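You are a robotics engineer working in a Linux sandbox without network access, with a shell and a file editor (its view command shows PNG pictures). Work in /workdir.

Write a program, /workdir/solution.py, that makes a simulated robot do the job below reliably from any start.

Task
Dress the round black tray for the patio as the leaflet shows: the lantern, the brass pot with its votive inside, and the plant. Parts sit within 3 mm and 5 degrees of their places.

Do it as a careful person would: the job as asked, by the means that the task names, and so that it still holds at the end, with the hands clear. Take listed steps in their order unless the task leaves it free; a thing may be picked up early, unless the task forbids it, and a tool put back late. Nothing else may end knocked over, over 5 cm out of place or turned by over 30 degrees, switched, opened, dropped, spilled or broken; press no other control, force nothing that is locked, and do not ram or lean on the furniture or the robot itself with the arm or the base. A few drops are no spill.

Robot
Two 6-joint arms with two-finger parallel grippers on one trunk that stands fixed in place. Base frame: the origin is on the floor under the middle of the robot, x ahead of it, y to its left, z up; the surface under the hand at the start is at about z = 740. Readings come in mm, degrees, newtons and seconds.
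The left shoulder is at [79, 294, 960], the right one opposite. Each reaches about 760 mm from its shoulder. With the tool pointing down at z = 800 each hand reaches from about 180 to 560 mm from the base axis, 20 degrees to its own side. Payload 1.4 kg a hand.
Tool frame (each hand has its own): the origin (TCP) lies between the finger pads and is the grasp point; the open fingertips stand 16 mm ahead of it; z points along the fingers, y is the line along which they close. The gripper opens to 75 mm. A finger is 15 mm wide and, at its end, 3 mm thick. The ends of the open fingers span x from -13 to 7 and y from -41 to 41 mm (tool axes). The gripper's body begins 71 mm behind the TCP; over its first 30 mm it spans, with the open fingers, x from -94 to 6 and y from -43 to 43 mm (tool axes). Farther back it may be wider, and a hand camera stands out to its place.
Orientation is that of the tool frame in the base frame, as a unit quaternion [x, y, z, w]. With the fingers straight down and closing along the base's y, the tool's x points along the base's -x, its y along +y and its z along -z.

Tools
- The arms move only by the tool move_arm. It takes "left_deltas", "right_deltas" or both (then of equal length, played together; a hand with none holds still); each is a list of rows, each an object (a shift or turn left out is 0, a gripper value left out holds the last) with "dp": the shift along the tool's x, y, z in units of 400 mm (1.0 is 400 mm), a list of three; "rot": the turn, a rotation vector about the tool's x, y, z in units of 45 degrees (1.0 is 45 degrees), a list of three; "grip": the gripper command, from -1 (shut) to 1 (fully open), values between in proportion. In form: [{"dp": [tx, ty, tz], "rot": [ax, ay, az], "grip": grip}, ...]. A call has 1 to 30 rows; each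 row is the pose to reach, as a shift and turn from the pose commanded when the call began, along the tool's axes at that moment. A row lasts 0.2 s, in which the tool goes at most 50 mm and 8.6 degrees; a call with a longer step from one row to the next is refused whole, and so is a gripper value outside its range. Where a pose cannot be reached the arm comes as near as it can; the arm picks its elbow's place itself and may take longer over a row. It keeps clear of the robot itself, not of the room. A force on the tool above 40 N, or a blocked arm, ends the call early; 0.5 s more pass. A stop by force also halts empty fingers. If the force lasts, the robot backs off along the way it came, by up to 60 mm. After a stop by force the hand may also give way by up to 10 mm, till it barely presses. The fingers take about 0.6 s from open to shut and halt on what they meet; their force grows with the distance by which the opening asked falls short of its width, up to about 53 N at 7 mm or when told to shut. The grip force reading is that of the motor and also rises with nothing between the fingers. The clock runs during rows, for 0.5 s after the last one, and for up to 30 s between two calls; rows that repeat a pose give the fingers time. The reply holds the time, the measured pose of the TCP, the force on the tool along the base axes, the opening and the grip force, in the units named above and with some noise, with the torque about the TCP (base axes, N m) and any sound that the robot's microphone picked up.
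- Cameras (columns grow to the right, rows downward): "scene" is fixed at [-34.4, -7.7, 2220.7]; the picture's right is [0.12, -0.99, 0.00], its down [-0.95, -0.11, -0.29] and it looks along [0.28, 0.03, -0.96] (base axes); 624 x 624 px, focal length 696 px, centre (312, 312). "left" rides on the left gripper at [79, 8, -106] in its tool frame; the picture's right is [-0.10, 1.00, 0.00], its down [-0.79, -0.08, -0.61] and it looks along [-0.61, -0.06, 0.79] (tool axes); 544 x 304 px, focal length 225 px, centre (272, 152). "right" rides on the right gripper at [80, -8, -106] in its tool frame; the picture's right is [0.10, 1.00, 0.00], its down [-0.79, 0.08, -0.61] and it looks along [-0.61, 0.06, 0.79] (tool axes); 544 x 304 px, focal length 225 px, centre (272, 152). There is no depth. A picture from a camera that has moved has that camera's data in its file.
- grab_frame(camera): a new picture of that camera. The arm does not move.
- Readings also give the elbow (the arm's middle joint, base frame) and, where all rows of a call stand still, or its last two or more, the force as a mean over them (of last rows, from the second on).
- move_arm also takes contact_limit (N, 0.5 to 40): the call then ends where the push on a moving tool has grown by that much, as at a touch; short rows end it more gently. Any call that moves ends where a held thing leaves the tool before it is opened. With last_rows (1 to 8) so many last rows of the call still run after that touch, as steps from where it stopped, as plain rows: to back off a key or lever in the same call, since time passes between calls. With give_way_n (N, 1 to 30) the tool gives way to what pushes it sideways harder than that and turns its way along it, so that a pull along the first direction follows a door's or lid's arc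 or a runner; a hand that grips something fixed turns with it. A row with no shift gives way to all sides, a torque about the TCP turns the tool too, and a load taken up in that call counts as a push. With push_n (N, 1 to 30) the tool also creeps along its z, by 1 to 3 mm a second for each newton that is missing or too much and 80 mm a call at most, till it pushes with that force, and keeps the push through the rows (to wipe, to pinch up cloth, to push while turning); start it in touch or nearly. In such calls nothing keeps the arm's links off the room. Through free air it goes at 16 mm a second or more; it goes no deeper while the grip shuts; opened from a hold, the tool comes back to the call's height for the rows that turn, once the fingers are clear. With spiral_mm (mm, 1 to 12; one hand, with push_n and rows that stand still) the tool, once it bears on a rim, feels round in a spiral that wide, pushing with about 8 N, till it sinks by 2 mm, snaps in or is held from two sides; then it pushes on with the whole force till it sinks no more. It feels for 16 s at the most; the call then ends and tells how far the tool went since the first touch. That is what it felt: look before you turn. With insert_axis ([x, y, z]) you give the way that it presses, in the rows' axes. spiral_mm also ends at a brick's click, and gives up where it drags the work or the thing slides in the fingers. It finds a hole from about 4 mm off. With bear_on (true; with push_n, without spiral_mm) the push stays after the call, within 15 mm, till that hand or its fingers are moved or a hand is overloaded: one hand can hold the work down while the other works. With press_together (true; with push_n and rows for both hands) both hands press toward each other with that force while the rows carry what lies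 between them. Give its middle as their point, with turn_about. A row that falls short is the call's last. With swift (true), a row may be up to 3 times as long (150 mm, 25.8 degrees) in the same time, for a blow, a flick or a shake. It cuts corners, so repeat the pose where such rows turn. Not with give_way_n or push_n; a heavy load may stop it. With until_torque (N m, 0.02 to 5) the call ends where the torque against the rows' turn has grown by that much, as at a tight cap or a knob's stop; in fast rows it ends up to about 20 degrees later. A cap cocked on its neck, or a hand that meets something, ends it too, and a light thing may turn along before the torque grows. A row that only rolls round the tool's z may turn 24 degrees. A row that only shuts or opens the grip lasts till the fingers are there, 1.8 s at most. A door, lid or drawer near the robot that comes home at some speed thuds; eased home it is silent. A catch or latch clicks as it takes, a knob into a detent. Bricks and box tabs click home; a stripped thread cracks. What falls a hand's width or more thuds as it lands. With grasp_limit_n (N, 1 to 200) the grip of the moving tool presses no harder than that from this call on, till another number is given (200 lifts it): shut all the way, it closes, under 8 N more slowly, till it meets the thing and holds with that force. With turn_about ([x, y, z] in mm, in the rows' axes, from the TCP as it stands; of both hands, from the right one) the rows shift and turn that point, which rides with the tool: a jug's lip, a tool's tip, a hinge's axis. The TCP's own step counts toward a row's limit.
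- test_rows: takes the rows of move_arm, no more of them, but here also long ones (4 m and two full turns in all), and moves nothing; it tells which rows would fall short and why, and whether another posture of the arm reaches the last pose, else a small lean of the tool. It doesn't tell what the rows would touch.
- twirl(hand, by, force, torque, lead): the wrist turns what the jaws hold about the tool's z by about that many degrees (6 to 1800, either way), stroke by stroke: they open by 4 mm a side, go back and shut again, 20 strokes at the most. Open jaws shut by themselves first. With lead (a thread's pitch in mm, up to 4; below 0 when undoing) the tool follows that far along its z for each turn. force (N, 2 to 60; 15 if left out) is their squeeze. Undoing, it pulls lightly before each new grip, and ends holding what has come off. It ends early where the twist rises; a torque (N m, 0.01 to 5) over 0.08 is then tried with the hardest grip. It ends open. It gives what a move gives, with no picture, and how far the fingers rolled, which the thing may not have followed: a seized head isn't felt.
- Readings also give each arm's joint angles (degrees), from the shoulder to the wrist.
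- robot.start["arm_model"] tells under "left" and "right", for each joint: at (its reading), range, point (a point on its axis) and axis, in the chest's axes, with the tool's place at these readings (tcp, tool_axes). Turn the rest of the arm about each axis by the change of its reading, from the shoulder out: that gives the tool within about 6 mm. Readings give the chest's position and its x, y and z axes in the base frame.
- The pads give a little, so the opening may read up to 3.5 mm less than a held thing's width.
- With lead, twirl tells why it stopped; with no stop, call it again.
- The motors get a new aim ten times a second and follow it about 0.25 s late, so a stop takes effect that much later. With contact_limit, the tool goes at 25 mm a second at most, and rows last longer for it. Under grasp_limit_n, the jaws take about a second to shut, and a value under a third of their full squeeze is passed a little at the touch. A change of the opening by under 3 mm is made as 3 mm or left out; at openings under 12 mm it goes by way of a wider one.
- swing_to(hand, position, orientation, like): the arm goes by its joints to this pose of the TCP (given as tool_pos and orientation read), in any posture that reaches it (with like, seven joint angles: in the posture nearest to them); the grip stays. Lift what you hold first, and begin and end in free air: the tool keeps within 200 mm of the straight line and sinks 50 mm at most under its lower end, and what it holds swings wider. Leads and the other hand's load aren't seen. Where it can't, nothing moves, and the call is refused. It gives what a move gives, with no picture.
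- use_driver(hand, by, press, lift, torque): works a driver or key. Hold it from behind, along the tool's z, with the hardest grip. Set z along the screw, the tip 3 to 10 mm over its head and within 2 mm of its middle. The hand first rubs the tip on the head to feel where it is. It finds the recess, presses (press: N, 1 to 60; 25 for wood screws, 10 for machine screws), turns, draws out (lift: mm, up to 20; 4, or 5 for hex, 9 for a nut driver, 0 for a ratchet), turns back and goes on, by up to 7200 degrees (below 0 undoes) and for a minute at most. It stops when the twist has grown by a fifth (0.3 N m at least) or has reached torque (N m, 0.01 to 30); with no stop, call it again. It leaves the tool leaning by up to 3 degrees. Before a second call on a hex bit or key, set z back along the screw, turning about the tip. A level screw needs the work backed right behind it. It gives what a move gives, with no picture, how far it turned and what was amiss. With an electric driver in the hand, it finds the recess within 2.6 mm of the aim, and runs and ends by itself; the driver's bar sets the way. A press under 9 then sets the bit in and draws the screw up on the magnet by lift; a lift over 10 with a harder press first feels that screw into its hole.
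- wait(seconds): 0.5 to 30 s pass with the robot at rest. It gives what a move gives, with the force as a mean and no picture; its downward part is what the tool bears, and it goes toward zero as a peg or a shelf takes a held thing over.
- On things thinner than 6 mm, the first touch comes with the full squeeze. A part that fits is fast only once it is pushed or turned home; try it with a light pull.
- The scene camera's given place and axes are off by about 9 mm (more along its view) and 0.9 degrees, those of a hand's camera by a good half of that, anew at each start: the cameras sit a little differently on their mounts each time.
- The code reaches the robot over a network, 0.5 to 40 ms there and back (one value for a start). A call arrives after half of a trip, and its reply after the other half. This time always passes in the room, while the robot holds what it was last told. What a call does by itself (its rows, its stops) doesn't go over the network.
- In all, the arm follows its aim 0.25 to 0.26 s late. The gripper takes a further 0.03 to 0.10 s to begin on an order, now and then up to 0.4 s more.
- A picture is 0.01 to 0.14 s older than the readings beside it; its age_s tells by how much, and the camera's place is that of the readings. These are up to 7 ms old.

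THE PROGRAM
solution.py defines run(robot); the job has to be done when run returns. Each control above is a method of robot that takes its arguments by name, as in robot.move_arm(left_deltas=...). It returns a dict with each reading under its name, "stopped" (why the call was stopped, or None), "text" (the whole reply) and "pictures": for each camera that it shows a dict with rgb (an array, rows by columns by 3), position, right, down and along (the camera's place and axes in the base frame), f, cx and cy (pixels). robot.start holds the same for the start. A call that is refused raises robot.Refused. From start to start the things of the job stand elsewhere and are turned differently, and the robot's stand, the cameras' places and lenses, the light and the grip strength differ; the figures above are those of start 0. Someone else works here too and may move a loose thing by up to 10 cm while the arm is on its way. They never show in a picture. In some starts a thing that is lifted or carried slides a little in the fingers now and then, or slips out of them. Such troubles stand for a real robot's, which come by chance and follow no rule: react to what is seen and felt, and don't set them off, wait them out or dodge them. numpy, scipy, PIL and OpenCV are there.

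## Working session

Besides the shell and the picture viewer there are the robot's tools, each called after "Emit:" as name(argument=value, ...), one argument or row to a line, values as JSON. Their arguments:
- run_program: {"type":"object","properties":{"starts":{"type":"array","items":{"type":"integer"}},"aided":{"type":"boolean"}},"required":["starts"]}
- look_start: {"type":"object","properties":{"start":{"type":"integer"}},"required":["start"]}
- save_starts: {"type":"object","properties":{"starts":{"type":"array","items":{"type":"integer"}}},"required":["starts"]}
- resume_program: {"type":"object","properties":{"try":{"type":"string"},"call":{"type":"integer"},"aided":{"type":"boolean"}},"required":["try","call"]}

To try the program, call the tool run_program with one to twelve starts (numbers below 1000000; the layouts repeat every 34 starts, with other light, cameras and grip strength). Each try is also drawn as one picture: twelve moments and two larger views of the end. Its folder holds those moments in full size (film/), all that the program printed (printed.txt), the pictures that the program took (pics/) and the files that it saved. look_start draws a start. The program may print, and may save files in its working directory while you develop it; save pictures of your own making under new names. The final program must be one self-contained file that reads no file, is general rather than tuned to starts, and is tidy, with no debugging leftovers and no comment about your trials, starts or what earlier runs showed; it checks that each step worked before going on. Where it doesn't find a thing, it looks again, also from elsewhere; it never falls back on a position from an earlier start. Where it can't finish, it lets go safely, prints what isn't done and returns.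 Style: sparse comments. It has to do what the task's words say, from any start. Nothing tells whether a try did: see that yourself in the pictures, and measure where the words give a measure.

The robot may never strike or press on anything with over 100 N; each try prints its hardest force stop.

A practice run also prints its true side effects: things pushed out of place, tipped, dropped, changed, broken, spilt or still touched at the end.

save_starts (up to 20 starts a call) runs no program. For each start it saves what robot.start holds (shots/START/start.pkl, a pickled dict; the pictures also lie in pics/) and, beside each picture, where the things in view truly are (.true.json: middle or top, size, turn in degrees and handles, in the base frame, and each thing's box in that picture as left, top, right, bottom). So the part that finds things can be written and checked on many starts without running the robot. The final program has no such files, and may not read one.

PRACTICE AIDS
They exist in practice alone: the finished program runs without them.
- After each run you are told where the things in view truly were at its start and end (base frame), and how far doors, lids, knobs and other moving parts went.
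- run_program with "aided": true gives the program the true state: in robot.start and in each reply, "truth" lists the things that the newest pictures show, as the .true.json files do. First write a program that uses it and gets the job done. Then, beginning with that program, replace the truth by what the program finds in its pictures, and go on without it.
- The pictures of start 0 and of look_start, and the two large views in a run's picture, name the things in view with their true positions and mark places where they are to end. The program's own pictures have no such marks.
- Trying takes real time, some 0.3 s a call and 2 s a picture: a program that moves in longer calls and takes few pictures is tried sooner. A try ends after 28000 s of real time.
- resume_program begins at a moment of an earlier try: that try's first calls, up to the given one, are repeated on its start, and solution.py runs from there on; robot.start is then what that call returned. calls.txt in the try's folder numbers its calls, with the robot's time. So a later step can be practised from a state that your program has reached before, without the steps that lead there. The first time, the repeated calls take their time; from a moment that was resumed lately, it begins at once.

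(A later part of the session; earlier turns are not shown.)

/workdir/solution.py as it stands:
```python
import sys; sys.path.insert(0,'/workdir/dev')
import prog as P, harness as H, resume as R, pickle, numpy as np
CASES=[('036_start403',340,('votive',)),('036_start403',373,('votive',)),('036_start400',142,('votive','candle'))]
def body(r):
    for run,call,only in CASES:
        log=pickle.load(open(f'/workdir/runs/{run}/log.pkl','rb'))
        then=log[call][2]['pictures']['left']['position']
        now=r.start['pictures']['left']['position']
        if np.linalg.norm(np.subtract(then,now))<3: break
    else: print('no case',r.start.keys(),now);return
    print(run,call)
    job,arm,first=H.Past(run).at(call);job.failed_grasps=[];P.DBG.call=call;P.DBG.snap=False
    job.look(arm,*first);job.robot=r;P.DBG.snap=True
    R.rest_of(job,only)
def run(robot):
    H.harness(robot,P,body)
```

```bash
cd /workdir; cat src/g_hands.py
```

```text
# ---------------------------------------------------------------- handling

AROUND = spin(Z, np.arange(0, 360, 10) * RAD)


class Hold:
    """A way to hold a thing: tool poses in its frame, each with a cost, to be turned about its axis."""

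    def __init__(self, grasps, width, depth, newtons, least=None, spare=26):
        self.grasps, self.width, self.depth, self.newtons = grasps, width, depth, newtons
        self.least, self.opening = least or max(width - 6, 1), min(width + spare, OPEN)


def upright_hold(wall, width, tips, top, newtons, blind=0.):
    """By a wall of this radius, or with 0 across the middle, from the height of the tips up to the top.

    blind: the cost of the flattest grasps, if they leave little of the thing in the camera's view.
    """
    grasps = []
    for pitch, side in itertools.product(np.array([-35, -25, -15, 0, 8, 16, 24, 32, 40, 48]) * RAD, (1, -1) if wall else (0,)):
        T = spin(Y, np.pi - pitch)
        pad = carry(T, subdivide(FINGER[:7] * [1, 0, 1], 1))
        lift = tips - pad[:, Z].min()
        inside = pad[pad[:, Z] + lift < top, X]
        middle = (inside.min() + inside.max()) / 2 + .37 * (top - tips) * max(pitch, 0) if wall else carry(T, np.array([[-1., 0, 7]]))[0, X]
        grasps.append((shift(-middle, side * wall, lift) @ T, ((pitch - 13 * RAD) / (30 * RAD)) ** 2 + blind * (pitch > 36 * RAD)))
    return Hold(grasps, width, top - tips, newtons)


def slanted(height, slant, deep=6):
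    """A grasp across the axis, with the fingers at this angle to it."""
    return shift(z=height) @ spin(Y, np.pi - slant * RAD) @ shift(1, 0, -deep)


def lying_hold(height, width, newtons):
    slants = 42, 48, 54, 62, 75, 90, 110, 126, 135
    return Hold([(slanted(height, side * slant, 7), 0) for slant in slants for side in (1, -1)], width, 30, newtons, spare=22)


HOLDS = {'planter': upright_hold(53.7, 5.2, 80.5, 97, 200), 'pot': upright_hold(50.5, 4, 38, 61.5, 200),
         'sleeve': upright_hold(51.1, 5.8, 124, 149.5, 200, 6), 'lantern base': upright_hold(0, 56.4, 10.5, 27.5, 35),
         'votive': upright_hold(0, 40, 21, 43.5, 20), 'candle': upright_hold(0, 46, 52, 90, 25),
         'pot lid': upright_hold(0, 16, 29, 44.5, 35), 'lantern lid': upright_hold(0, 22, 27.5, 42.5, 35),
         'sprig': Hold([(slanted(70 + slant / 3, slant), (slant - 48) / 16) for slant in (48, 55, 62, 69, 76)], 37, 34, 8, 27, 27)}
BY_LEAVES = Hold([(slanted(height + 6 * (slant < 50), side * slant), abs(slant - 90) / 40 + abs(height - 100) / 4)
                  for height in (100, 112) for slant in (90, 70, 110, 56, 130, 48, 42, 37, 141) for side in (1, -1)], 37, 34, 8, 27, 27)
BY_STEM = Hold([(slanted(max(height - less, 9), side * slant, 8), 1 + abs(slant - 90) / 40 + less / 15) for less in (0, 18, 37)
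                for height, slant in ((32, 90), (42, 108), (22, 72), (46, 122), (14, 55), (46, 134), (12, 45), (46, 145), (10, 36), (46, 157))
                if less < height for side in (1, -1)], 7, 16, 15, 2, 22)
ASKEW = Hold([(slanted(height, side * slant, deep) @ spin(Z, skew * RAD), dislike + abs(skew) / 6)
              for skew in (0, 12, -12, 24, -24, 42, -42) for height, deep, dislike in ((106, 8, 3), (102, 14, 4.5), (110, 15, 8), (118, 8, 15))
              for slant in (36, 42, 48, 55, 64, 78) for side in (1, -1)], 37, 30, 8, 22, 33)
TURNING = {'sprig': (BY_LEAVES, BY_STEM, ASKEW), 'votive': [lying_hold(24, 40, 20)], 'candle': [lying_hold(50, 46, 25)]}


class Seat:
    """Where a part belongs: on its host, so far down inside a rim, and to be brought in from so high.

    root: the seat on the tray that it stands over.
    """

    def __init__(self, host, offset, depth=0., clear=0., root=None, leeway=1.):
        self.host, self.offset, self.depth, self.hover = host, np.array(offset), depth, max(clear + 14, depth + 32)
        self.root, self.leeway = root or self, leeway + .3 * bool(depth)

    def spot(self):
        return self.host.spot() + (self.host.pose()[:3, :3] @ self.offset if self.host.name == 'planter' else self.offset)

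    def target(self):
        """The spot to aim at: within its play, toward where the plan has it."""
        off = (self.root.spot() - self.spot()) * [1, 1, 0]
        return self.spot() + off / max(1.4, norm(off))

    def holds(self, sprig):
        return sprig.T is not None and norm(sprig.spot() - self.spot()) < 6 and sprig.tilt() < 10 * RAD

    def miss(self, thing):
        """How far a thing is beside and above its seat."""
        off = thing.spot() - self.spot()
        dbg('over', thing.name, off, thing.tilt() / RAD)
        return norm(off[:2]), off[Z]


class Hands(Planner):
    """Picking parts up and setting them down."""

    def __init__(self, robot):
        super().__init__(robot)
        self.seats, self.placed, self.failed_grasps = {}, {}, []

    def vanished(self):
        """The loose parts that have shown not to be where they were."""
        return [part for part in map(self.parts.get, self.seats) if part.missed and not part.holder and part not in self.placed]

    def go(self, arm, goal, opening=None, level=TABLE):
        """While a part may stand anywhere, moves pass above its height."""
        hang = arm.tool()[Z, 3] - arm.held.spot()[Z] if arm.held else 16
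        super().go(arm, goal, opening, max([level] + [TABLE + part.shape.height + hang + 20 for part in self.vanished()]))

    def stack(self, seat):
        """The parts that have been placed over the same spot of the tray, from the bottom up."""
        return [thing for thing, its in self.placed.items() if its.root is seat.root]

    def sighted(self, view, thing, least=.5):
        fit = view.fits.get(thing)
        if thing in self.sprigs and (not fit or fit.count < 28):
            return self.leafy(view, thing)
        return bool(fit and fit.likeness > least)

    @staticmethod
    def backed(tools, way, up=UP):
        """Tool poses drawn back this far, as near to a direction as the plane of the fingers allows."""
        across = tools[..., :3, 1]
        return pose(tools[..., :3, :3], tools[..., :3, 3] + way * unit(up - across * (across @ up)[..., None]))

    @staticmethod
    def way_in(thing):
        """The direction that the fingers come from: along the axis of a thing that is held by its wall."""
        return UP if thing.name in TURNING else thing.pose()[:3, 2]

    def headroom(self, thing):
        """How far a part has to rise to come out of its seat, if it is in there."""
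        seat = self.seats.get(thing.name)
        if not (seat and seat.depth and seat.host.T is not None):
            return 0
        off = thing.spot() - seat.spot()
        return np.clip(seat.hover - off[Z], 0, seat.hover) if norm(off[:2]) < 30 else 0

    def stand_cost(self, arm, tools, rise, opening, thing, up=UP, extra=0., limit=None):
        """How awkward it is to come down to each of these tool poses. After setbacks, chance has a say.

        With a limit, only the best pose is sought, and only if it costs less than that.
        """
        q = arm.solve(self.backed(tools, np.array([0, rise / 2, rise])[:, None, None], up))
        least = np.where(within(q, 2 * RAD).all(0) & (tools[:, Z, Z] < .1), self.strain(q[0]) + .7 * self.strain(q[2]), np.inf)
        least += extra + .7 * min(self.setbacks, 3) * (self.random.random(len(least)) + self.random.random())
        order, cost = np.argsort(least)[:np.isfinite(least).sum()], np.full(len(least), np.inf)
        order = order[(carry(tools[order], hand_dots(opening))[..., Z] - HAND_RADII).min(1) > TABLE]
        for k in np.split(order, range(40, len(order), 40)) if len(order) else ():
            if limit is not None and least[k[0]] + .2 > min(limit, cost.min()):
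                break
            room = self.clearance(arm, q[:, k], opening, [thing], TABLE, True).min(0)
            cost[k] = least[k] + np.where(room > 1.5, np.maximum(1 - room / 20, 0) ** 2 * 5, np.inf)
        return cost

    def take_cost(self, arm, thing, hold, grasp, limit=None):
        """How awkward a grasp is from each side, counting also what would hide the thing from the camera, and past failures."""
        tools, rise = thing.pose() @ AROUND @ grasp, max(hold.depth + 25, self.headroom(thing))
        sight = carry(tools, np.outer([.25, .4, .55, .7, .85], arm.lens()[:3, 3]))
        hidden = np.min([shape.distance(carry(inverse(T), sight)) for shape, T in self.bodies([thing])], (0, 2)) < 3
        failures = sum((norm((tools - T)[:, :3, 3], axis=1) < 25) & (norm((tools - T)[:, :3, :3], axis=(1, 2)) < .45) for T in self.failed_grasps)
        return self.stand_cost(arm, tools, rise, hold.opening, thing, self.way_in(thing), 4. * hidden + 3. * failures, limit)

    def seat_cost(self, arm, thing, seat, grasp):
        hold = HOLDS[thing.name]
        tools = shift(*seat.spot()) @ AROUND @ grasp
        unsteady = 3 * np.nan_to_num(np.maximum(1 - (arm.solve(tools)[:, 2] - STRETCHED) / (35 * RAD), 0)) ** 2
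        return tools, self.stand_cost(arm, tools, max(seat.hover, hold.depth + 12), hold.width + 10, thing, extra=unsteady)

    def choose(self, thing, seat, arms):
        """The cost, arm and grasp of the best way to take a thing that also suits its seat, if it has one."""
        hold, options = HOLDS[thing.name], [(np.inf, None, None)]
        for arm, (grasp, dislike) in itertools.product(arms, hold.grasps):
            cost = self.take_cost(arm, thing, hold, grasp) + dislike
            if seat and np.isfinite(cost).any():
                leaving = self.seat_cost(arm, thing, seat, grasp)[1]
                cost += 1.5 * (np.tile(leaving.reshape(4, -1).min(0), 4) if thing is self.planter else leaving.min())
            options.append((cost.min(), arm, AROUND[cost.argmin()] @ grasp))
        cost, arm, grasp = min(options, key=lambda option: option[0])
        dbg('choose', thing.name, arm and arm.name, cost, 'pitch', arm and np.arccos(-grasp[2, 2]) / RAD)
        return cost, arm, grasp

    def way_out(self, arm):
        """The shift that takes the gripped thing off its place: straight up, unless something hangs over it."""
        if arm.held not in self.sprigs or arm.held.tilt() < 45 * RAD:
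            return UP * (45 if arm.held in self.sprigs else max(self.headroom(arm.held), 24))
        ways = np.vstack([[0, 0, 30], circle(75, 8, np.arange(0, 360, 20) * RAD)])
        q = np.nan_to_num([arm.solve(shift(*share * ways.T) @ arm.tool()) for share in (.2, .4, .6, .8, 1)])
        room = np.where(within(q).all(0), self.clearance(arm, q, floor=TABLE - 30), -99)
        return ways[0 if room[-1, 0] > min(8, room[0, 0] + 5) else np.argmax(np.minimum(room, 25).mean(0) + room.min(0))]

    def take(self, arm, thing, hold, grasp):
        """Grips a thing and lifts it, making sure at each stage that it is still there."""
        start, up = thing.pose(), self.way_in(thing)
        socketed = thing in self.sprigs and thing.tilt() < 8 * RAD

        def goal():
            return (upright(thing.pose()) if socketed else thing.pose()) @ grasp

        def mind_others():
            for other in self.vanished():
                if other is not thing and self.setbacks < 5:
                    raise Trouble(f'the {other.name} is not where it was')

        def confirm(least):
            if not self.sighted(self.look(arm, thing), thing, least - .03 * self.setbacks) or norm(thing.spot() - start[:3, 3]) > 20:
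                thing.missed += 1
                raise Trouble(f'the {thing.name} is not where it was')
            mind_others()

        mind_others()
        self.failed_grasps.append(goal())
        self.park(self.other(arm))
        self.go(arm, arm.solve(self.backed(goal(), hold.depth + 25, up)), hold.opening)
        arm.hold = hold
        for way in (hold.depth + 4, 0):
            confirm(.45)
            arm.glide(self.backed(goal(), way, up), 3.)
        thing.shaded = True
        for allowed in (1.5, 2.5, 3.5, 5) if socketed else (4, 5, 6, 7 + self.setbacks):
            confirm(.35)
            dbg('at grasp', gap(arm.tool(), goal()) / sigmas(1, 1))
            if norm(gap(arm.tool(), goal())[:3]) < allowed:
                break
            arm.glide(goal(), touching=True)
        else:
            raise Trouble(f'the fingers are not around the {thing.name}')
        arm.grip(0, hold.newtons)
        dbg('gripped', thing.name, arm.width)
        tool = arm.tool()
        skew = np.cross(tool[:3, 1], thing.T[:3, 2]) * (tool[:3, 1] @ thing.T[:3, 2]) * (hold is ASKEW or socketed)
        thing.nudge(lever((thing.spot() - tool[:3, 3]) * (not socketed)) @ np.r_[0, 0, 0, skew])
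        thing.loosen((2, 2, .7), np.array([1.5, 1.5, 3]) + abs(skew) / RAD / 3, tool[:3, 3])
        for below in self.stack(self.seats[thing.name]) if self.headroom(thing) else ():
            below.loosen((1.5, 1.5, 0))
        self.look(arm, thing)
        if not arm.grips():
            raise Trouble(f'the {thing.name} is not in the fingers')
        thing.hand_to(arm)
        arm.glide(shift(*self.way_out(arm)) @ arm.tool(), 3., touching=True)
        self.check_load(arm, .6, 2)
        self.failed_grasps.pop()
        dbg('lifted', thing.name, arm.width, gap(thing.T, inverse(grasp)) / sigmas(1, 1))

    def check_load(self, arm, mm, degrees, *others, eye=None):
        """Looks how the held thing lies in the fingers now."""
        thing = arm.held
        thing.loosen((mm, mm, mm + .5), degrees)
        self.look(eye or arm, *others, thing)
        if not arm.grips() or thing.missed > 1:
            raise Trouble(f'the {thing.name} has slipped')
        for other in others:
            if other.missed > 1:
                raise Trouble(f'the {other.name} is not where it was')

    def aim(self, arm, tool, spot):
        """The tool pose near this one in which the held thing stands upright on a spot."""
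        R = upright(tool @ arm.held.T)[:3, :3]
        if arm.held is self.planter:
            R = turn([0, 0, -wrap(np.arctan2(R[1, 0], R[0, 0]), np.pi / 2)]) @ R
        return pose(R, spot) @ inverse(arm.held.T)

    def approaches(self, arm, seat):
        """Tool poses for setting the held thing down, the best first."""
        tools, cost = self.seat_cost(arm, arm.held, seat, inverse(arm.held.T))
        cost += .1 * np.nan_to_num(abs(arm.solve(tools) - arm.q)[:, 5])
        if arm.held is self.planter and seat.leeway < 5:
            cost[np.arange(len(cost)) % 9 > 0] = np.inf
        if not np.isfinite(cost).any():
            raise Trouble(f'the {arm.held.name} cannot be brought to its place')
        return tools[np.argsort(cost)[:np.isfinite(cost).sum()]]

    def second_opinion(self, arm, seat, bearings=(None,)):
        """Has the other hand look at the held part from the side. False if it finds no place to look from."""
        thing, watcher, seen = arm.held, self.other(arm), False
        for bearing in bearings:
            try:
                self.view_from(watcher, thing.spot() + [0, 0, 5], 190 + thing.shape.height / 2, 55,
                               bearing=bearing, row=80, through=[thing, *self.stack(seat)])
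            except Trouble:
                continue
            self.check_load(arm, 1.5 * (not seen), 2 * (not seen), seat.host, eye=watcher)
            seat.miss(thing)  # dbg
            seen = True
        return seen

    def lower(self, arm, seat):
        """Brings the held part down on its seat, again and again until it sits right.

        The aim learns from misses: in the air (drift), on the seat's rim (shy) and inside it (lead).
        The other hand watches the foot of the tall sleeve all the way.
        """
        thing, tool, watcher, watched = arm.held, self.approaches(arm, seat)[0], self.other(arm), False
        drift, shy, lead = np.zeros((3, 3))

        def move(height):
            above = thing.spot()[Z] - seat.spot()[Z]
            touching = min(height, above) < seat.depth + 1.5
            if touching and height > max(above, seat.depth):
                arm.glide(shift(z=height + 3 - above) @ arm.tool(), touching=True)
            spot = seat.target() - drift - (shy if height > 0 else lead)
            arm.glide(self.aim(arm, tool, spot + [0, 0, height]), touching=height < seat.depth + 1.5)
            for other in self.stack(seat) if touching else ():
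                other.loosen((.8, .8, 0))
            self.check_load(arm, .2, .5, seat.host)
            if watched:
                self.check_load(arm, 0, 0, seat.host, eye=watcher)
            seat.miss(thing)  # dbg
            off = thing.spot() - seat.target() + shy * (height > 0)
            if height > seat.depth or not seat.depth:
                drift[:2] = np.clip(drift[:2] + .35 * np.clip(off[:2], -2, 2), -2.5, 2.5)
            elif off[Z] > seat.depth - 2.5:
                shy[:2] = np.clip(shy[:2] + .7 * off[:2] / max(norm(off[:2]), 1), -1.3, 1.3)
            elif height < 0:
                lead[:2] = np.clip(lead[:2] + .55 * np.clip(off[:2], -2, 2), -1.6, 1.6)
            dbg('aim', drift[:2], shy[:2], lead[:2], level=2)
            return norm(off[:2]), off[Z]

        self.go(arm, arm.solve(shift(z=seat.hover) @ tool))
        self.check_load(arm, .3, .7, seat.host)
        for attempt in range(8):
            if seat.depth and attempt in {'pot lid': (0, 2, 4), 'sleeve': ()}.get(thing.name, (1, 3)):
                move(seat.hover)
                self.second_opinion(arm, seat)
                self.park(watcher)
            if attempt == 0 or seat.depth:
                move(seat.depth + 16)
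            if thing.name == 'sleeve' and attempt % 2 == 0:
                watched = self.second_opinion(arm, seat, watcher.side * np.roll([165, 85], attempt // 2) * RAD)
            for more in (0, .3, .6, .9) if seat.depth else (1.5, 3):
                if move(seat.depth + 6)[0] < 1 + more:
                    break
            if seat.depth > 12 and move(seat.depth - 6)[1] > seat.depth - 2.5:
                continue
            beside, above = move(-1.5)
            if above > 1.5 and beside < seat.leeway:
                beside, above = move(-3)
            if beside < seat.leeway + .1 * attempt and above < 3 and thing.tilt() < 3 * RAD:
                return
        raise Trouble(f'the {thing.name} does not go into its place')

    def let_go(self, arm):
        """Opens the fingers and draws them clear."""
        thing, hold = arm.held, arm.hold
        if thing:
            thing.hand_to(None)
        arm.grip(min(hold.width + 13, OPEN) if thing else hold.opening)
        if thing:
            thing.loosen(1.5, 1.5)
        arm.hold = None
        arm.glide(self.backed(arm.tool(), hold.depth + 12, self.way_in(thing) if thing else UP), 4.)

    def sink(self, arm):
        """Lowers the held thing straight down, as far as there is room."""
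        tools = shift(z=-np.arange(0, 240, 1.5)) @ arm.tool()
        q = arm.solve(tools)
        free = within(q, -RAD) & (self.clearance(arm, np.nan_to_num(q)) > -1)
        arm.glide(tools[max(free.argmin() - 1, 0)], touching=True)

    def free_spots(self, arm, thing, avoid=None):
        """Places on the table where a part has room to stand, the best first."""
        x, y = grid(np.arange(-60, 260, 40.), arm.side * np.arange(230, 480, 40.))
        spots = self.tray.spot() + np.c_[x, y, 0 * x]
        room = np.min([shape.distance(carry(inverse(T), spots + [0, 0, 10])) for shape, T in self.solids([thing])], 0) - thing.shape.radius
        worth = np.minimum(room, 70) - .05 * norm(spots - thing.spot(), axis=1)
        if avoid:
            worth += .3 * np.minimum(norm(spots - avoid.spot(), axis=1), 300)
        order = np.argsort(-worth)
        return spots[order[room[order] > 12]]

    def set_aside(self, arm, avoid=None):
        """Stands the held part on a free stretch of the table. False if the arm cannot."""
        for spot in self.free_spots(arm, arm.held, avoid):
            seat = Seat(self.tray, spot - self.tray.spot(), leeway=10)
            if self.seat_cost(arm, arm.held, seat, inverse(arm.held.T))[1].min() < 9 + min(self.setbacks, 3):
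                tool = self.approaches(arm, seat)[0]
                self.go(arm, arm.solve(self.aim(arm, tool, spot + [0, 0, 25])))
                self.check_load(arm, .5, 1)
                arm.glide(self.aim(arm, tool, spot - [0, 0, 2]), touching=True)
                thing = arm.held
                self.let_go(arm)
                self.rest(thing, self.tray, seat.spot, 100.)
                self.look(arm, thing)
                return True
        return False

    def beds(self, arm, thing):
        """Free places on the table to lay a thing, those from which it is easily set upright first, and their costs."""
        x, y, heading = grid(np.arange(-120, 200, 40.), arm.side * np.arange(210, 460, 40.), np.arange(0, 360, 20) * RAD)
        beds = shift(*(self.tray.spot() + np.c_[x, y, 0 * x]).T) @ spin(Z, heading) @ thing.shape.on_side
        skin = carry(beds, thing.shape.skin)
        room = np.min([shape.distance(carry(inverse(T), skin)).min(1) for shape, T in self.solids([thing])], 0)
        beds, room = beds[room > 15], room[room > 15]
        grasp = HOLDS['sprig'].grasps[1][0] if thing in self.sprigs else TURNING.get(thing.name, [HOLDS[thing.name]])[0].grasps[2][0]
        cost = np.minimum(self.stand_cost(arm, beds @ grasp, 60, OPEN, thing), 10) + 3 * np.maximum(1 - room / 50, 0)
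        return beds[np.argsort(cost)], np.sort(cost)

    def laying(self, arm, thing, hold, grasp, beds, costs, limit):
        """The cost and tool pose of the best way to lay a thing down with this grasp, or to let it go just over the table."""
        tools = (beds[:, None] @ AROUND[::2] @ grasp).reshape(-1, 4, 4)
        extra = costs.repeat(len(AROUND) // 2) + 4 * tools[:, Z, Y] ** 2
        for lift in 0, 10:
            cost = self.stand_cost(arm, shift(z=lift) @ tools, hold.depth + 20, hold.width + 14, thing, extra=extra + lift / 3, limit=limit)
            if np.isfinite(cost).any():
                return cost.min(), shift(z=lift) @ tools[cost.argmin()]
        return np.inf, None

    def rearrangement(self, arm, thing):
        """The cost, hold and grasp of the best way to stand a part up, or to lay a thing out better, or at least nearer."""
        beds, costs = self.beds(arm, thing)
        upright = (shift(*self.free_spots(arm, thing)[:24].T)[:, None] @ AROUND[::2]).reshape(-1, 4, 4)
        best = np.inf, None, None
        for hold in TURNING.get(thing.name, [HOLDS[thing.name]]):
            for grasp, dislike in hold.grasps:
                if dislike > best[0]:
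                    continue
                taking = self.take_cost(arm, thing, hold, grasp, best[0] - dislike) + dislike
                left = best[0] - taking.min() if np.isfinite(taking).any() else 0
                if left > 0:
                    putting = min(self.laying(arm, thing, hold, grasp, beds[:60], costs[:60], min(left, 12))[0], 12)
                    if thing not in self.sprigs:
                        putting = self.stand_cost(arm, upright @ grasp, 40, hold.opening, thing, limit=8).min(initial=putting + 8)
                    if putting < left:
                        best = taking.min() + putting, hold, AROUND[taking.argmin()] @ grasp
        return best

    def lay_down(self, arm):
        """Lays the held thing on a free stretch of the table."""
        thing, grasp = arm.held, inverse(arm.held.T)
        grasp = spin(Z, -np.arctan2(-grasp[X, Y], grasp[Y, Y])) @ grasp
        beds, costs = self.beds(arm, thing)
        tool = self.laying(arm, thing, arm.hold, grasp, beds[:400], costs[:400], np.inf)[1]
        if tool is None:
            raise Trouble(f'there is no free place for the {thing.name}')
        swings = arm.hold is BY_STEM  # the leaves may sink, and must not catch on anything
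        self.go(arm, arm.solve(shift(z=25) @ tool), level=TABLE + 150 * swings)
        self.check_load(arm, 1, 2)
        self.sink(arm)
        self.let_go(arm)
        thing.loosen((8, 8, 3), (2, 2, 3))
        self.look(arm, thing)

    def put_down(self, arm, avoid=None):
        if self.headroom(arm.held) > 10:
            arm.glide(shift(z=self.headroom(arm.held)) @ arm.tool(), 3., touching=True)
        if arm.held not in self.sprigs and self.set_aside(arm, avoid):
            return
        if arm.held.name not in TURNING:
            raise Trouble(f'there is no free place for the {arm.held.name}')
        self.lay_down(arm)
```

```bash
cd /workdir; rm -rf tmp/src_040; cp -r src tmp/src_040
python build.py dev; head -c 600 solution.py
```

```text
import sys; sys.path.insert(0,'/workdir/dev')
import prog as P, harness as H
def run(robot):
    H.harness(robot,P,P.run)
```

Emit:
run_program(
  starts=[415,420,421,423,425,428,429,430,432,433],
  aided=true,
)

```text
start 415: the program ran to its end; ended at 2045 s after 1183 calls; force stops 0; side effects: none; picture: runs/040_start415/film.png
truly, at the start (base frame, mm): round tray middle [406.0, 144.0, 750.0], turned -90.0 degrees; lantern base middle [303.0, 437.0, 754.0], turned -77.0 degrees; battery candle middle [463.0, 392.0, 785.0], turned -22.0 degrees; lattice sleeve middle [458.0, 547.0, 815.0], turned -96.0 degrees; lantern lid middle [311.0, 607.0, 761.0], turned 74.0 degrees; brass pot middle [284.0, -117.0, 771.0], turned -107.0 degrees; scented votive middle [661.0, 446.0, 762.0], turned -113.0 degrees; pot lid middle [295.0, -260.0, 762.0], turned -90.0 degrees; round planter middle [446.0, -103.0, 789.0], turned -84.0 degrees; boxwood sprig middle [642.0, -126.0, 762.0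], turned -122.0 degrees; boxwood sprig middle [590.0, -331.0, 762.0], turned 170.0 degrees; boxwood sprig middle [318.0, -370.0, 762.0], turned 126.0 degrees; boxwood sprig middle [610.0, -240.0, 762.0], turned -130.0 degrees; face panel middle [330.0, -520.0, 756.0], turned -90.0 degrees; panel rest middle [330.0, -520.0, 746.0], turned -90.0 degrees; sprig block middle [460.0, -260.0, 760.0], turned -90.0 degrees
truly, at the end (base frame, mm): round tray middle [406.0, 144.0, 750.0], turned -90.0 degrees; lantern base middle [475.0, 193.0, 759.0], turned -127.0 degrees; lattice sleeve middle [476.0, 193.0, 827.0], turned -143.0 degrees; lantern lid middle [475.0, 193.0, 916.0], turned 4.0 degrees; brass pot middle [328.0, 180.0, 776.0], turned -119.0 degrees; pot lid middle [329.0, 180.0, 822.0], turned -16.0 degrees; round planter middle [409.0, 61.0, 794.0], turned -96.0 degrees; boxwood sprig middle [383.0, 40.0, 858.0], turned 137.0 degrees; boxwood sprig middle [433.0, 32.0, 858.0], turned -167.0 degrees; boxwood sprig middle [438.0, 86.0, 858.0], turned 140.0 degrees; boxwood sprig middle [389.0, 90.0, 858.0], turned -168.0 degrees; face panel middle [330.0, -520.0, 756.0], turned -90.0 degrees; panel rest middle [330.0, -520.0, 746.0], turned -90.0 degrees; letterbox hatch middle [470.0, -520.0, 753.0], turned -90.0 degrees
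Not in place: planter.

start 420: the program ran to its end; ended at 1286 s after 693 calls; force stops 0; side effects: none; picture: runs/040_start420/film.png
truly, at the start (base frame, mm): round tray middle [439.0, 154.0, 750.0], turned -86.0 degrees; lantern base middle [363.0, 412.0, 754.0], turned -98.0 degrees; battery candle middle [638.0, 525.0, 785.0], turned 162.0 degrees; lattice sleeve middle [517.0, 521.0, 815.0], turned 81.0 degrees; lantern lid middle [327.0, 562.0, 761.0], turned -76.0 degrees; brass pot middle [325.0, -109.0, 771.0], turned 111.0 degrees; scented votive middle [553.0, 368.0, 762.0], turned -59.0 degrees; pot lid middle [311.0, -250.0, 762.0], turned 85.0 degrees; round planter middle [491.0, -116.0, 789.0], turned -101.0 degrees; boxwood sprig middle [699.0, -191.0, 762.0], turned -112.0 degrees; boxwood sprig middle [377.0, -375.0, 762.0], turned 69.0 degrees; boxwood sprig middle [423.0, -280.0, 762.0], turned 169.0 degrees; boxwood sprig middle [712.0, -95.0, 762.0], turned -81.0 degrees; face panel middle [380.0, -520.0, 756.0], turned -90.0 degrees; panel rest middle [380.0, -520.0, 746.0], turned -90.0 degrees; letterbox hatch middle [520.0, -520.0, 753.0], turned -90.0 degrees
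truly, at the end (base frame, mm): round tray middle [439.0, 154.0, 750.0], turned -86.0 degrees; lantern base middle [509.0, 203.0, 759.0], turned -126.0 degrees; battery candle middle [509.0, 202.0, 797.0], turned 133.0 degrees; lattice sleeve middle [508.0, 203.0, 827.0], turned 47.0 degrees; lantern lid middle [509.0, 202.0, 916.0], turned -136.0 degrees; brass pot middle [362.0, 190.0, 776.0], turned 148.0 degrees; pot lid middle [363.0, 191.0, 822.0], turned 134.0 degrees; round planter middle [447.0, 70.0, 794.0], turned -90.0 degrees; boxwood sprig middle [424.0, 92.0, 858.0], turned 126.0 degrees; boxwood sprig middle [471.0, 43.0, 858.0], turned 166.0 degrees; boxwood sprig middle [472.0, 95.0, 858.0], turned 140.0 degrees; boxwood sprig middle [424.0, 46.0, 858.0], turned 109.0 degrees; face panel middle [380.0, -520.0, 756.0], turned -90.0 degrees; panel rest middle [380.0, -520.0, 746.0], turned -90.0 degrees
The tray is dressed.

start 421: the program ran to its end; ended at 1186 s after 634 calls; force stops 0; side effects: none; picture: runs/040_start421/film.png
truly, at the start (base frame, mm): round tray middle [389.0, 90.0, 750.0], turned -97.0 degrees; lantern base middle [288.0, 352.0, 754.0], turned -93.0 degrees; battery candle middle [407.0, 317.0, 785.0], turned -124.0 degrees; lattice sleeve middle [528.0, 412.0, 815.0], turned 17.0 degrees; lantern lid middle [338.0, 507.0, 761.0], turned 27.0 degrees; brass pot middle [282.0, -158.0, 771.0], turned -90.0 degrees; scented votive middle [599.0, 519.0, 762.0], turned 94.0 degrees; pot lid middle [313.0, -382.0, 762.0], turned 172.0 degrees; round planter middle [455.0, -160.0, 789.0], turned -90.0 degrees; boxwood sprig middle [624.0, -167.0, 762.0], turned 118.0 degrees; boxwood sprig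 middle [416.0, -230.0, 779.0], turned -107.0 degrees; boxwood sprig middle [630.0, -297.0, 762.0], turned 177.0 degrees; boxwood sprig middle [558.0, -374.0, 762.0], turned -3.0 degrees; face panel middle [330.0, -570.0, 756.0], turned -90.0 degrees; panel rest middle [330.0, -570.0, 746.0], turned -90.0 degrees; letterbox hatch middle [470.0, -570.0, 753.0], turned -90.0 degrees
truly, at the end (base frame, mm): round tray middle [389.0, 90.0, 750.0], turned -97.0 degrees; lantern base middle [458.0, 139.0, 759.0], turned -133.0 degrees; battery candle middle [457.0, 140.0, 797.0], turned -147.0 degrees; lattice sleeve middle [457.0, 139.0, 827.0], turned -22.0 degrees; lantern lid middle [458.0, 139.0, 916.0], turned -42.0 degrees; brass pot middle [312.0, 126.0, 776.0], turned -62.0 degrees; pot lid middle [312.0, 124.0, 822.0], turned -108.0 degrees; round planter middle [397.0, 6.0, 794.0], turned -89.0 degrees; boxwood sprig middle [374.0, -18.0, 858.0], turned 153.0 degrees; boxwood sprig middle [373.0, 30.0, 858.0], turned -85.0 degrees; boxwood sprig middle [420.0, -21.0, 858.0], turned -179.0 degrees; boxwood sprig middle [422.0, 31.0, 858.0], turned 116.0 degrees; face panel middle [330.0, -570.0, 756.0], turned -90.0 degrees; panel rest middle [330.0, -570.0, 746.0], turned -90.0 degrees; time plate middle [370.0, 745.0, 758.0], turned -90.0 degrees; letterbox hatch middle [470.0, -570.0, 753.0], turned -90.0 degrees
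The tray is dressed.

start 423: the program ran to its end; ended at 1564 s after 902 calls; force stops 0; side effects: none; picture: runs/040_start423/film.png
truly, at the start (base frame, mm): round tray middle [367.0, 38.0, 750.0], turned -93.0 degrees; lantern base middle [241.0, 297.0, 754.0], turned -92.0 degrees; battery candle middle [364.0, 468.0, 785.0], turned -162.0 degrees; lattice sleeve middle [467.0, 366.0, 815.0], turned -177.0 degrees; lantern lid middle [253.0, 464.0, 761.0], turned 8.0 degrees; brass pot middle [261.0, -212.0, 771.0], turned -105.0 degrees; scented votive middle [358.0, 275.0, 762.0], turned -89.0 degrees; pot lid middle [233.0, -349.0, 762.0], turned -2.0 degrees; round planter middle [405.0, -210.0, 789.0], turned -90.0 degrees; boxwood sprig middle [253.0, -466.0, 762.0], turned -132.0 degrees; boxwood sprig middle [639.0, -348.0, 762.0], turned 27.0 degrees; boxwood sprig middle [514.0, -265.0, 762.0], turned -36.0 degrees; boxwood sprig middle [414.0, -444.0, 762.0], turned -74.0 degrees; face panel middle [280.0, -620.0, 756.0], turned -90.0 degrees; panel rest middle [280.0, -620.0, 746.0], turned -90.0 degrees; letterbox hatch middle [420.0, -620.0, 753.0], turned -90.0 degrees
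truly, at the end (base frame, mm): round tray middle [367.0, 38.0, 750.0], turned -93.0 degrees; lantern base middle [437.0, 87.0, 759.0], turned -72.0 degrees; lattice sleeve middle [438.0, 87.0, 827.0], turned 147.0 degrees; lantern lid middle [438.0, 87.0, 916.0], turned -72.0 degrees; brass pot middle [290.0, 75.0, 776.0], turned -41.0 degrees; pot lid middle [290.0, 75.0, 822.0], turned 117.0 degrees; round planter middle [375.0, -47.0, 794.0], turned -90.0 degrees; boxwood sprig middle [398.0, -74.0, 858.0], turned 144.0 degrees; boxwood sprig middle [351.0, -22.0, 858.0], turned 65.0 degrees; boxwood sprig middle [398.0, -25.0, 858.0], turned 106.0 degrees; boxwood sprig middle [352.0, -70.0, 858.0], turned 150.0 degrees; face panel middle [280.0, -620.0, 756.0], turned -90.0 degrees; panel rest middle [280.0, -620.0, 746.0], turned -90.0 degrees; time plate middle [320.0, 695.0, 758.0], turned -90.0 degrees; day plate middle [385.0, 670.0, 758.0], turned -90.0 degrees; letterbox hatch middle [420.0, -620.0, 753.0], turned -90.0 degrees
The tray is dressed.

start 425: the program ran to its end; ended at 1174 s after 633 calls; force stops 0; side effects: none; picture: runs/040_start425/film.png
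truly, at the start (base frame, mm): round tray middle [362.0, 92.0, 750.0], turned 2.0 degrees; lantern base middle [285.0, 334.0, 754.0], turned -90.0 degrees; battery candle middle [468.0, 586.0, 785.0], turned 78.0 degrees; lattice sleeve middle [491.0, 465.0, 815.0], turned 18.0 degrees; lantern lid middle [291.0, 482.0, 761.0], turned -76.0 degrees; brass pot middle [233.0, -153.0, 771.0], turned -94.0 degrees; scented votive middle [393.0, 323.0, 762.0], turned -91.0 degrees; pot lid middle [252.0, -383.0, 762.0], turned -54.0 degrees; round planter middle [405.0, -160.0, 789.0], turned -90.0 degrees; boxwood sprig middle [304.0, -263.0, 762.0], turned -71.0 degrees; boxwood sprig middle [558.0, -167.0, 762.0], turned -112.0 degrees; boxwood sprig middle [474.0, -402.0, 762.0], turned -91.0 degrees; boxwood sprig middle [548.0, -307.0, 762.0], turned -168.0 degrees; face panel middle [280.0, -570.0, 756.0], turned -90.0 degrees; sprig block middle [410.0, -310.0, 760.0], turned -90.0 degrees; panel rest middle [280.0, -570.0, 746.0], turned -90.0 degrees
truly, at the end (base frame, mm): round tray middle [362.0, 92.0, 750.0], turned 2.0 degrees; lantern base middle [432.0, 141.0, 759.0], turned -140.0 degrees; lattice sleeve middle [431.0, 141.0, 827.0], turned -24.0 degrees; lantern lid middle [431.0, 140.0, 916.0], turned -137.0 degrees; brass pot middle [286.0, 127.0, 776.0], turned -92.0 degrees; pot lid middle [285.0, 127.0, 822.0], turned 56.0 degrees; round planter middle [369.0, 8.0, 794.0], turned -90.0 degrees; boxwood sprig middle [395.0, -19.0, 858.0], turned 177.0 degrees; boxwood sprig middle [345.0, 34.0, 858.0], turned 126.0 degrees; boxwood sprig middle [345.0, -15.0, 858.0], turned 114.0 degrees; boxwood sprig middle [394.0, 33.0, 858.0], turned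 146.0 degrees; face panel middle [280.0, -570.0, 756.0], turned -90.0 degrees; panel rest middle [280.0, -570.0, 746.0], turned -90.0 degrees; time plate middle [320.0, 745.0, 758.0], turned -90.0 degrees; letterbox hatch middle [420.0, -570.0, 753.0], turned -90.0 degrees; day plate middle [385.0, 720.0, 758.0], turned -90.0 degrees
The tray is dressed.

start 428: the program ran to its end; ended at 1137 s after 601 calls; force stops 0; side effects: none; picture: runs/040_start428/film.png
truly, at the start (base frame, mm): round tray middle [362.0, -13.0, 750.0], turned -90.0 degrees; lantern base middle [286.0, 244.0, 754.0], turned -87.0 degrees; battery candle middle [425.0, 198.0, 785.0], turned 170.0 degrees; lattice sleeve middle [529.0, 418.0, 815.0], turned -29.0 degrees; lantern lid middle [249.0, 397.0, 761.0], turned 59.0 degrees; brass pot middle [265.0, -280.0, 771.0], turned 16.0 degrees; scented votive middle [499.0, 267.0, 762.0], turned 146.0 degrees; pot lid middle [227.0, -450.0, 762.0], turned 77.0 degrees; round planter middle [405.0, -260.0, 789.0], turned -90.0 degrees; boxwood sprig middle [354.0, -507.0, 763.0], turned -58.0 degrees; boxwood sprig middle [502.0, -205.0, 762.0], turned 170.0 degrees; boxwood sprig middle [628.0, -366.0, 762.0], turned 22.0 degrees; boxwood sprig middle [550.0, -493.0, 762.0], turned -90.0 degrees; face panel middle [280.0, -670.0, 756.0], turned -90.0 degrees; sprig block middle [410.0, -410.0, 760.0], turned -90.0 degrees; panel rest middle [280.0, -670.0, 746.0], turned -90.0 degrees
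truly, at the end (base frame, mm): round tray middle [362.0, -13.0, 750.0], turned -90.0 degrees; lantern base middle [431.0, 36.0, 759.0], turned -97.0 degrees; lattice sleeve middle [432.0, 35.0, 827.0], turned -84.0 degrees; lantern lid middle [431.0, 36.0, 916.0], turned -41.0 degrees; brass pot middle [285.0, 23.0, 776.0], turned 26.0 degrees; pot lid middle [284.0, 23.0, 822.0], turned -153.0 degrees; round planter middle [369.0, -98.0, 794.0], turned -90.0 degrees; boxwood sprig middle [394.0, -122.0, 858.0], turned 120.0 degrees; boxwood sprig middle [394.0, -74.0, 858.0], turned 152.0 degrees; boxwood sprig middle [345.0, -122.0, 858.0], turned 93.0 degrees; boxwood sprig middle [345.0, -73.0, 858.0], turned 93.0 degrees; face panel middle [280.0, -670.0, 756.0], turned -90.0 degrees; panel rest middle [280.0, -670.0, 746.0], turned -90.0 degrees; time plate middle [320.0, 645.0, 758.0], turned -90.0 degrees; day plate middle [385.0, 620.0, 758.0], turned -90.0 degrees; sprig block middle [410.0, -410.0, 760.0], turned -90.0 degrees
The tray is dressed.

start 429: the program ran to its end; ended at 735 s after 358 calls; force stops 0; side effects: pt votive on the floor; picture: runs/040_start429/film.png
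truly, at the start (base frame, mm): round tray middle [445.0, 45.0, 750.0], turned -90.0 degrees; lantern base middle [379.0, 303.0, 754.0], turned -88.0 degrees; battery candle middle [532.0, 360.0, 785.0], turned -88.0 degrees; lattice sleeve middle [512.0, 475.0, 815.0], turned -81.0 degrees; lantern lid middle [359.0, 450.0, 761.0], turned -163.0 degrees; brass pot middle [343.0, -228.0, 771.0], turned 6.0 degrees; scented votive middle [663.0, 330.0, 762.0], turned 42.0 degrees; pot lid middle [310.0, -430.0, 762.0], turned 174.0 degrees; round planter middle [479.0, -211.0, 789.0], turned -94.0 degrees; boxwood sprig middle [464.0, -445.0, 762.0], turned 51.0 degrees; boxwood sprig middle [700.0, -225.0, 762.0], turned -14.0 degrees; boxwood sprig middle [753.0, -401.0, 763.0], turned 26.0 degrees; boxwood sprig middle [670.0, -452.0, 762.0], turned 16.0 degrees; sprig block middle [510.0, -360.0, 760.0], turned -90.0 degrees
truly, at the end (base frame, mm): round tray middle [445.0, 45.0, 750.0], turned -90.0 degrees; lantern base middle [514.0, 94.0, 759.0], turned -117.0 degrees; battery candle middle [532.0, 360.0, 785.0], turned -88.0 degrees; lattice sleeve middle [512.0, 475.0, 815.0], turned -81.0 degrees; lantern lid middle [359.0, 450.0, 761.0], turned -163.0 degrees; brass pot middle [368.0, 80.0, 776.0], turned 38.0 degrees; scented votive middle [169.0, 915.0, 20.0], turned -20.0 degrees; pot lid middle [310.0, -430.0, 762.0], turned 174.0 degrees; round planter middle [453.0, -41.0, 794.0], turned -90.0 degrees; boxwood sprig middle [464.0, -445.0, 762.0], turned 51.0 degrees; boxwood sprig middle [700.0, -225.0, 762.0], turned -14.0 degrees; boxwood sprig middle [753.0, -401.0, 763.0], turned 26.0 degrees; boxwood sprig middle [670.0, -452.0, 762.0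], turned 16.0 degrees; face panel middle [380.0, -620.0, 756.0], turned -90.0 degrees; panel rest middle [380.0, -620.0, 746.0], turned -90.0 degrees; time plate middle [420.0, 695.0, 758.0], turned -90.0 degrees
Stopped: the votive was not found.
Not in place: votive, candle, sleeve, pot lid, lantern lid, sprig, sprig, sprig, sprig.

start 430: the program ran to its end; ended at 1200 s after 656 calls; force stops 0; side effects: none; picture: runs/040_start430/film.png
truly, at the start (base frame, mm): round tray middle [395.0, 95.0, 750.0], turned -90.0 degrees; lantern base middle [282.0, 351.0, 754.0], turned 0.0 degrees; battery candle middle [408.0, 333.0, 785.0], turned 130.0 degrees; lattice sleeve middle [529.0, 444.0, 815.0], turned 2.0 degrees; lantern lid middle [304.0, 525.0, 761.0], turned -101.0 degrees; brass pot middle [269.0, -139.0, 771.0], turned 175.0 degrees; scented votive middle [538.0, 335.0, 762.0], turned -165.0 degrees; pot lid middle [286.0, -390.0, 762.0], turned 85.0 degrees; round planter middle [459.0, -160.0, 789.0], turned 70.0 degrees; boxwood sprig middle [281.0, -273.0, 762.0], turned 97.0 degrees; boxwood sprig middle [672.0, -179.0, 762.0], turned -113.0 degrees; boxwood sprig middle [446.0, -416.0, 762.0], turned -95.0 degrees; boxwood sprig middle [641.0, -351.0, 762.0], turned 98.0 degrees; face panel middle [330.0, -570.0, 756.0], turned -90.0 degrees; panel rest middle [330.0, -570.0, 746.0], turned -90.0 degrees; letterbox hatch middle [470.0, -570.0, 753.0], turned -90.0 degrees
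truly, at the end (base frame, mm): round tray middle [395.0, 95.0, 750.0], turned -90.0 degrees; lantern base middle [464.0, 143.0, 759.0], turned -50.0 degrees; battery candle middle [465.0, 143.0, 797.0], turned 99.0 degrees; lattice sleeve middle [464.0, 144.0, 827.0], turned -36.0 degrees; lantern lid middle [464.0, 144.0, 916.0], turned -171.0 degrees; brass pot middle [317.0, 131.0, 776.0], turned -149.0 degrees; pot lid middle [317.0, 130.0, 822.0], turned -175.0 degrees; round planter middle [402.0, 10.0, 794.0], turned 90.0 degrees; boxwood sprig middle [427.0, 35.0, 858.0], turned 143.0 degrees; boxwood sprig middle [378.0, -14.0, 858.0], turned 155.0 degrees; boxwood sprig middle [427.0, -14.0, 858.0], turned 143.0 degrees; boxwood sprig middle [378.0, 35.0, 858.0], turned 126.0 degrees; face panel middle [330.0, -570.0, 756.0], turned -90.0 degrees; panel rest middle [330.0, -570.0, 746.0], turned -90.0 degrees; time plate middle [370.0, 745.0, 758.0], turned -90.0 degrees; day plate middle [435.0, 720.0, 758.0], turned -90.0 degrees
The tray is dressed.

start 432: the program ran to its end; ended at 1154 s after 645 calls; force stops 0; side effects: none; picture: runs/040_start432/film.png
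truly, at the start (base frame, mm): round tray middle [384.0, 57.0, 750.0], turned -89.0 degrees; lantern base middle [249.0, 302.0, 754.0], turned -83.0 degrees; battery candle middle [475.0, 307.0, 785.0], turned -160.0 degrees; lattice sleeve middle [602.0, 412.0, 815.0], turned -157.0 degrees; lantern lid middle [253.0, 459.0, 761.0], turned -157.0 degrees; brass pot middle [215.0, -229.0, 771.0], turned -91.0 degrees; scented votive middle [401.0, 430.0, 762.0], turned -127.0 degrees; pot lid middle [250.0, -401.0, 762.0], turned 45.0 degrees; round planter middle [495.0, -202.0, 789.0], turned -90.0 degrees; boxwood sprig middle [392.0, -274.0, 762.0], turned -94.0 degrees; boxwood sprig middle [641.0, -327.0, 762.0], turned -54.0 degrees; boxwood sprig middle [379.0, -463.0, 762.0], turned -106.0 degrees; boxwood sprig middle [386.0, -193.0, 762.0], turned 35.0 degrees; sprig block middle [410.0, -360.0, 760.0], turned -90.0 degrees; letterbox hatch middle [420.0, -620.0, 753.0], turned -90.0 degrees; face panel middle [280.0, -620.0, 756.0], turned -90.0 degrees
truly, at the end (base frame, mm): round tray middle [384.0, 57.0, 750.0], turned -89.0 degrees; lantern base middle [454.0, 105.0, 759.0], turned -173.0 degrees; lattice sleeve middle [454.0, 105.0, 827.0], turned 158.0 degrees; lantern lid middle [454.0, 105.0, 916.0], turned 113.0 degrees; brass pot middle [307.0, 92.0, 776.0], turned -29.0 degrees; pot lid middle [307.0, 93.0, 822.0], turned -165.0 degrees; round planter middle [391.0, -28.0, 794.0], turned -90.0 degrees; boxwood sprig middle [367.0, -6.0, 858.0], turned 92.0 degrees; boxwood sprig middle [415.0, -52.0, 858.0], turned 153.0 degrees; boxwood sprig middle [367.0, -52.0, 858.0], turned 94.0 degrees; boxwood sprig middle [416.0, -4.0,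 858.0], turned 155.0 degrees; face panel middle [280.0, -620.0, 756.0], turned -90.0 degrees; panel rest middle [280.0, -620.0, 746.0], turned -90.0 degrees; time plate middle [320.0, 695.0, 758.0], turned -90.0 degrees; day plate middle [385.0, 670.0, 758.0], turned -90.0 degrees; letterbox hatch middle [420.0, -620.0, 753.0], turned -90.0 degrees
The tray is dressed.

start 433: the program ran to its end; ended at 2275 s after 1321 calls; force stops 1, the hardest at 40 N; side effects: none; picture: runs/040_start433/film.png
truly, at the start (base frame, mm): round tray middle [324.0, -47.0, 750.0], turned -88.0 degrees; lantern base middle [245.0, 200.0, 754.0], turned -90.0 degrees; battery candle middle [499.0, 273.0, 785.0], turned 74.0 degrees; lattice sleeve middle [385.0, 223.0, 815.0], turned 11.0 degrees; lantern lid middle [238.0, 359.0, 761.0], turned -81.0 degrees; brass pot middle [250.0, -309.0, 771.0], turned 163.0 degrees; scented votive middle [509.0, 378.0, 762.0], turned -113.0 degrees; pot lid middle [244.0, -523.0, 762.0], turned -31.0 degrees; round planter middle [398.0, -311.0, 789.0], turned -91.0 degrees; boxwood sprig middle [509.0, -538.0, 762.0], turned 91.0 degrees; boxwood sprig middle [601.0, -423.0, 762.0], turned -64.0 degrees; boxwood sprig middle [389.0, -559.0, 762.0], turned 44.0 degrees; boxwood sprig middle [507.0, -294.0, 762.0], turned -129.0 degrees; sprig block middle [410.0, -460.0, 760.0], turned -90.0 degrees; face panel middle [280.0, -720.0, 756.0], turned -90.0 degrees; panel rest middle [280.0, -720.0, 746.0], turned -90.0 degrees
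truly, at the end (base frame, mm): round tray middle [325.0, -47.0, 750.0], turned -88.0 degrees; lantern base middle [395.0, 3.0, 759.0], turned -70.0 degrees; battery candle middle [394.0, 3.0, 797.0], turned 85.0 degrees; lattice sleeve middle [395.0, 2.0, 827.0], turned -15.0 degrees; lantern lid middle [395.0, 4.0, 916.0], turned 159.0 degrees; brass pot middle [249.0, -12.0, 776.0], turned -165.0 degrees; pot lid middle [247.0, -12.0, 822.0], turned 89.0 degrees; round planter middle [334.0, -133.0, 794.0], turned -88.0 degrees; boxwood sprig middle [360.0, -105.0, 858.0], turned 125.0 degrees; boxwood sprig middle [311.0, -107.0, 858.0], turned -30.0 degrees; boxwood sprig middle [308.0, -157.0, 858.0], turned 37.0 degrees; boxwood sprig middle [359.0, -158.0, 858.0], turned 175.0 degrees; time plate middle [320.0, 595.0, 758.0], turned -90.0 degrees; day plate middle [385.0, 570.0, 758.0], turned -90.0 degrees; face panel middle [280.0, -720.0, 756.0], turned -90.0 degrees; sprig block middle [410.0, -459.0, 760.0], turned -90.0 degrees
The tray is dressed.
```

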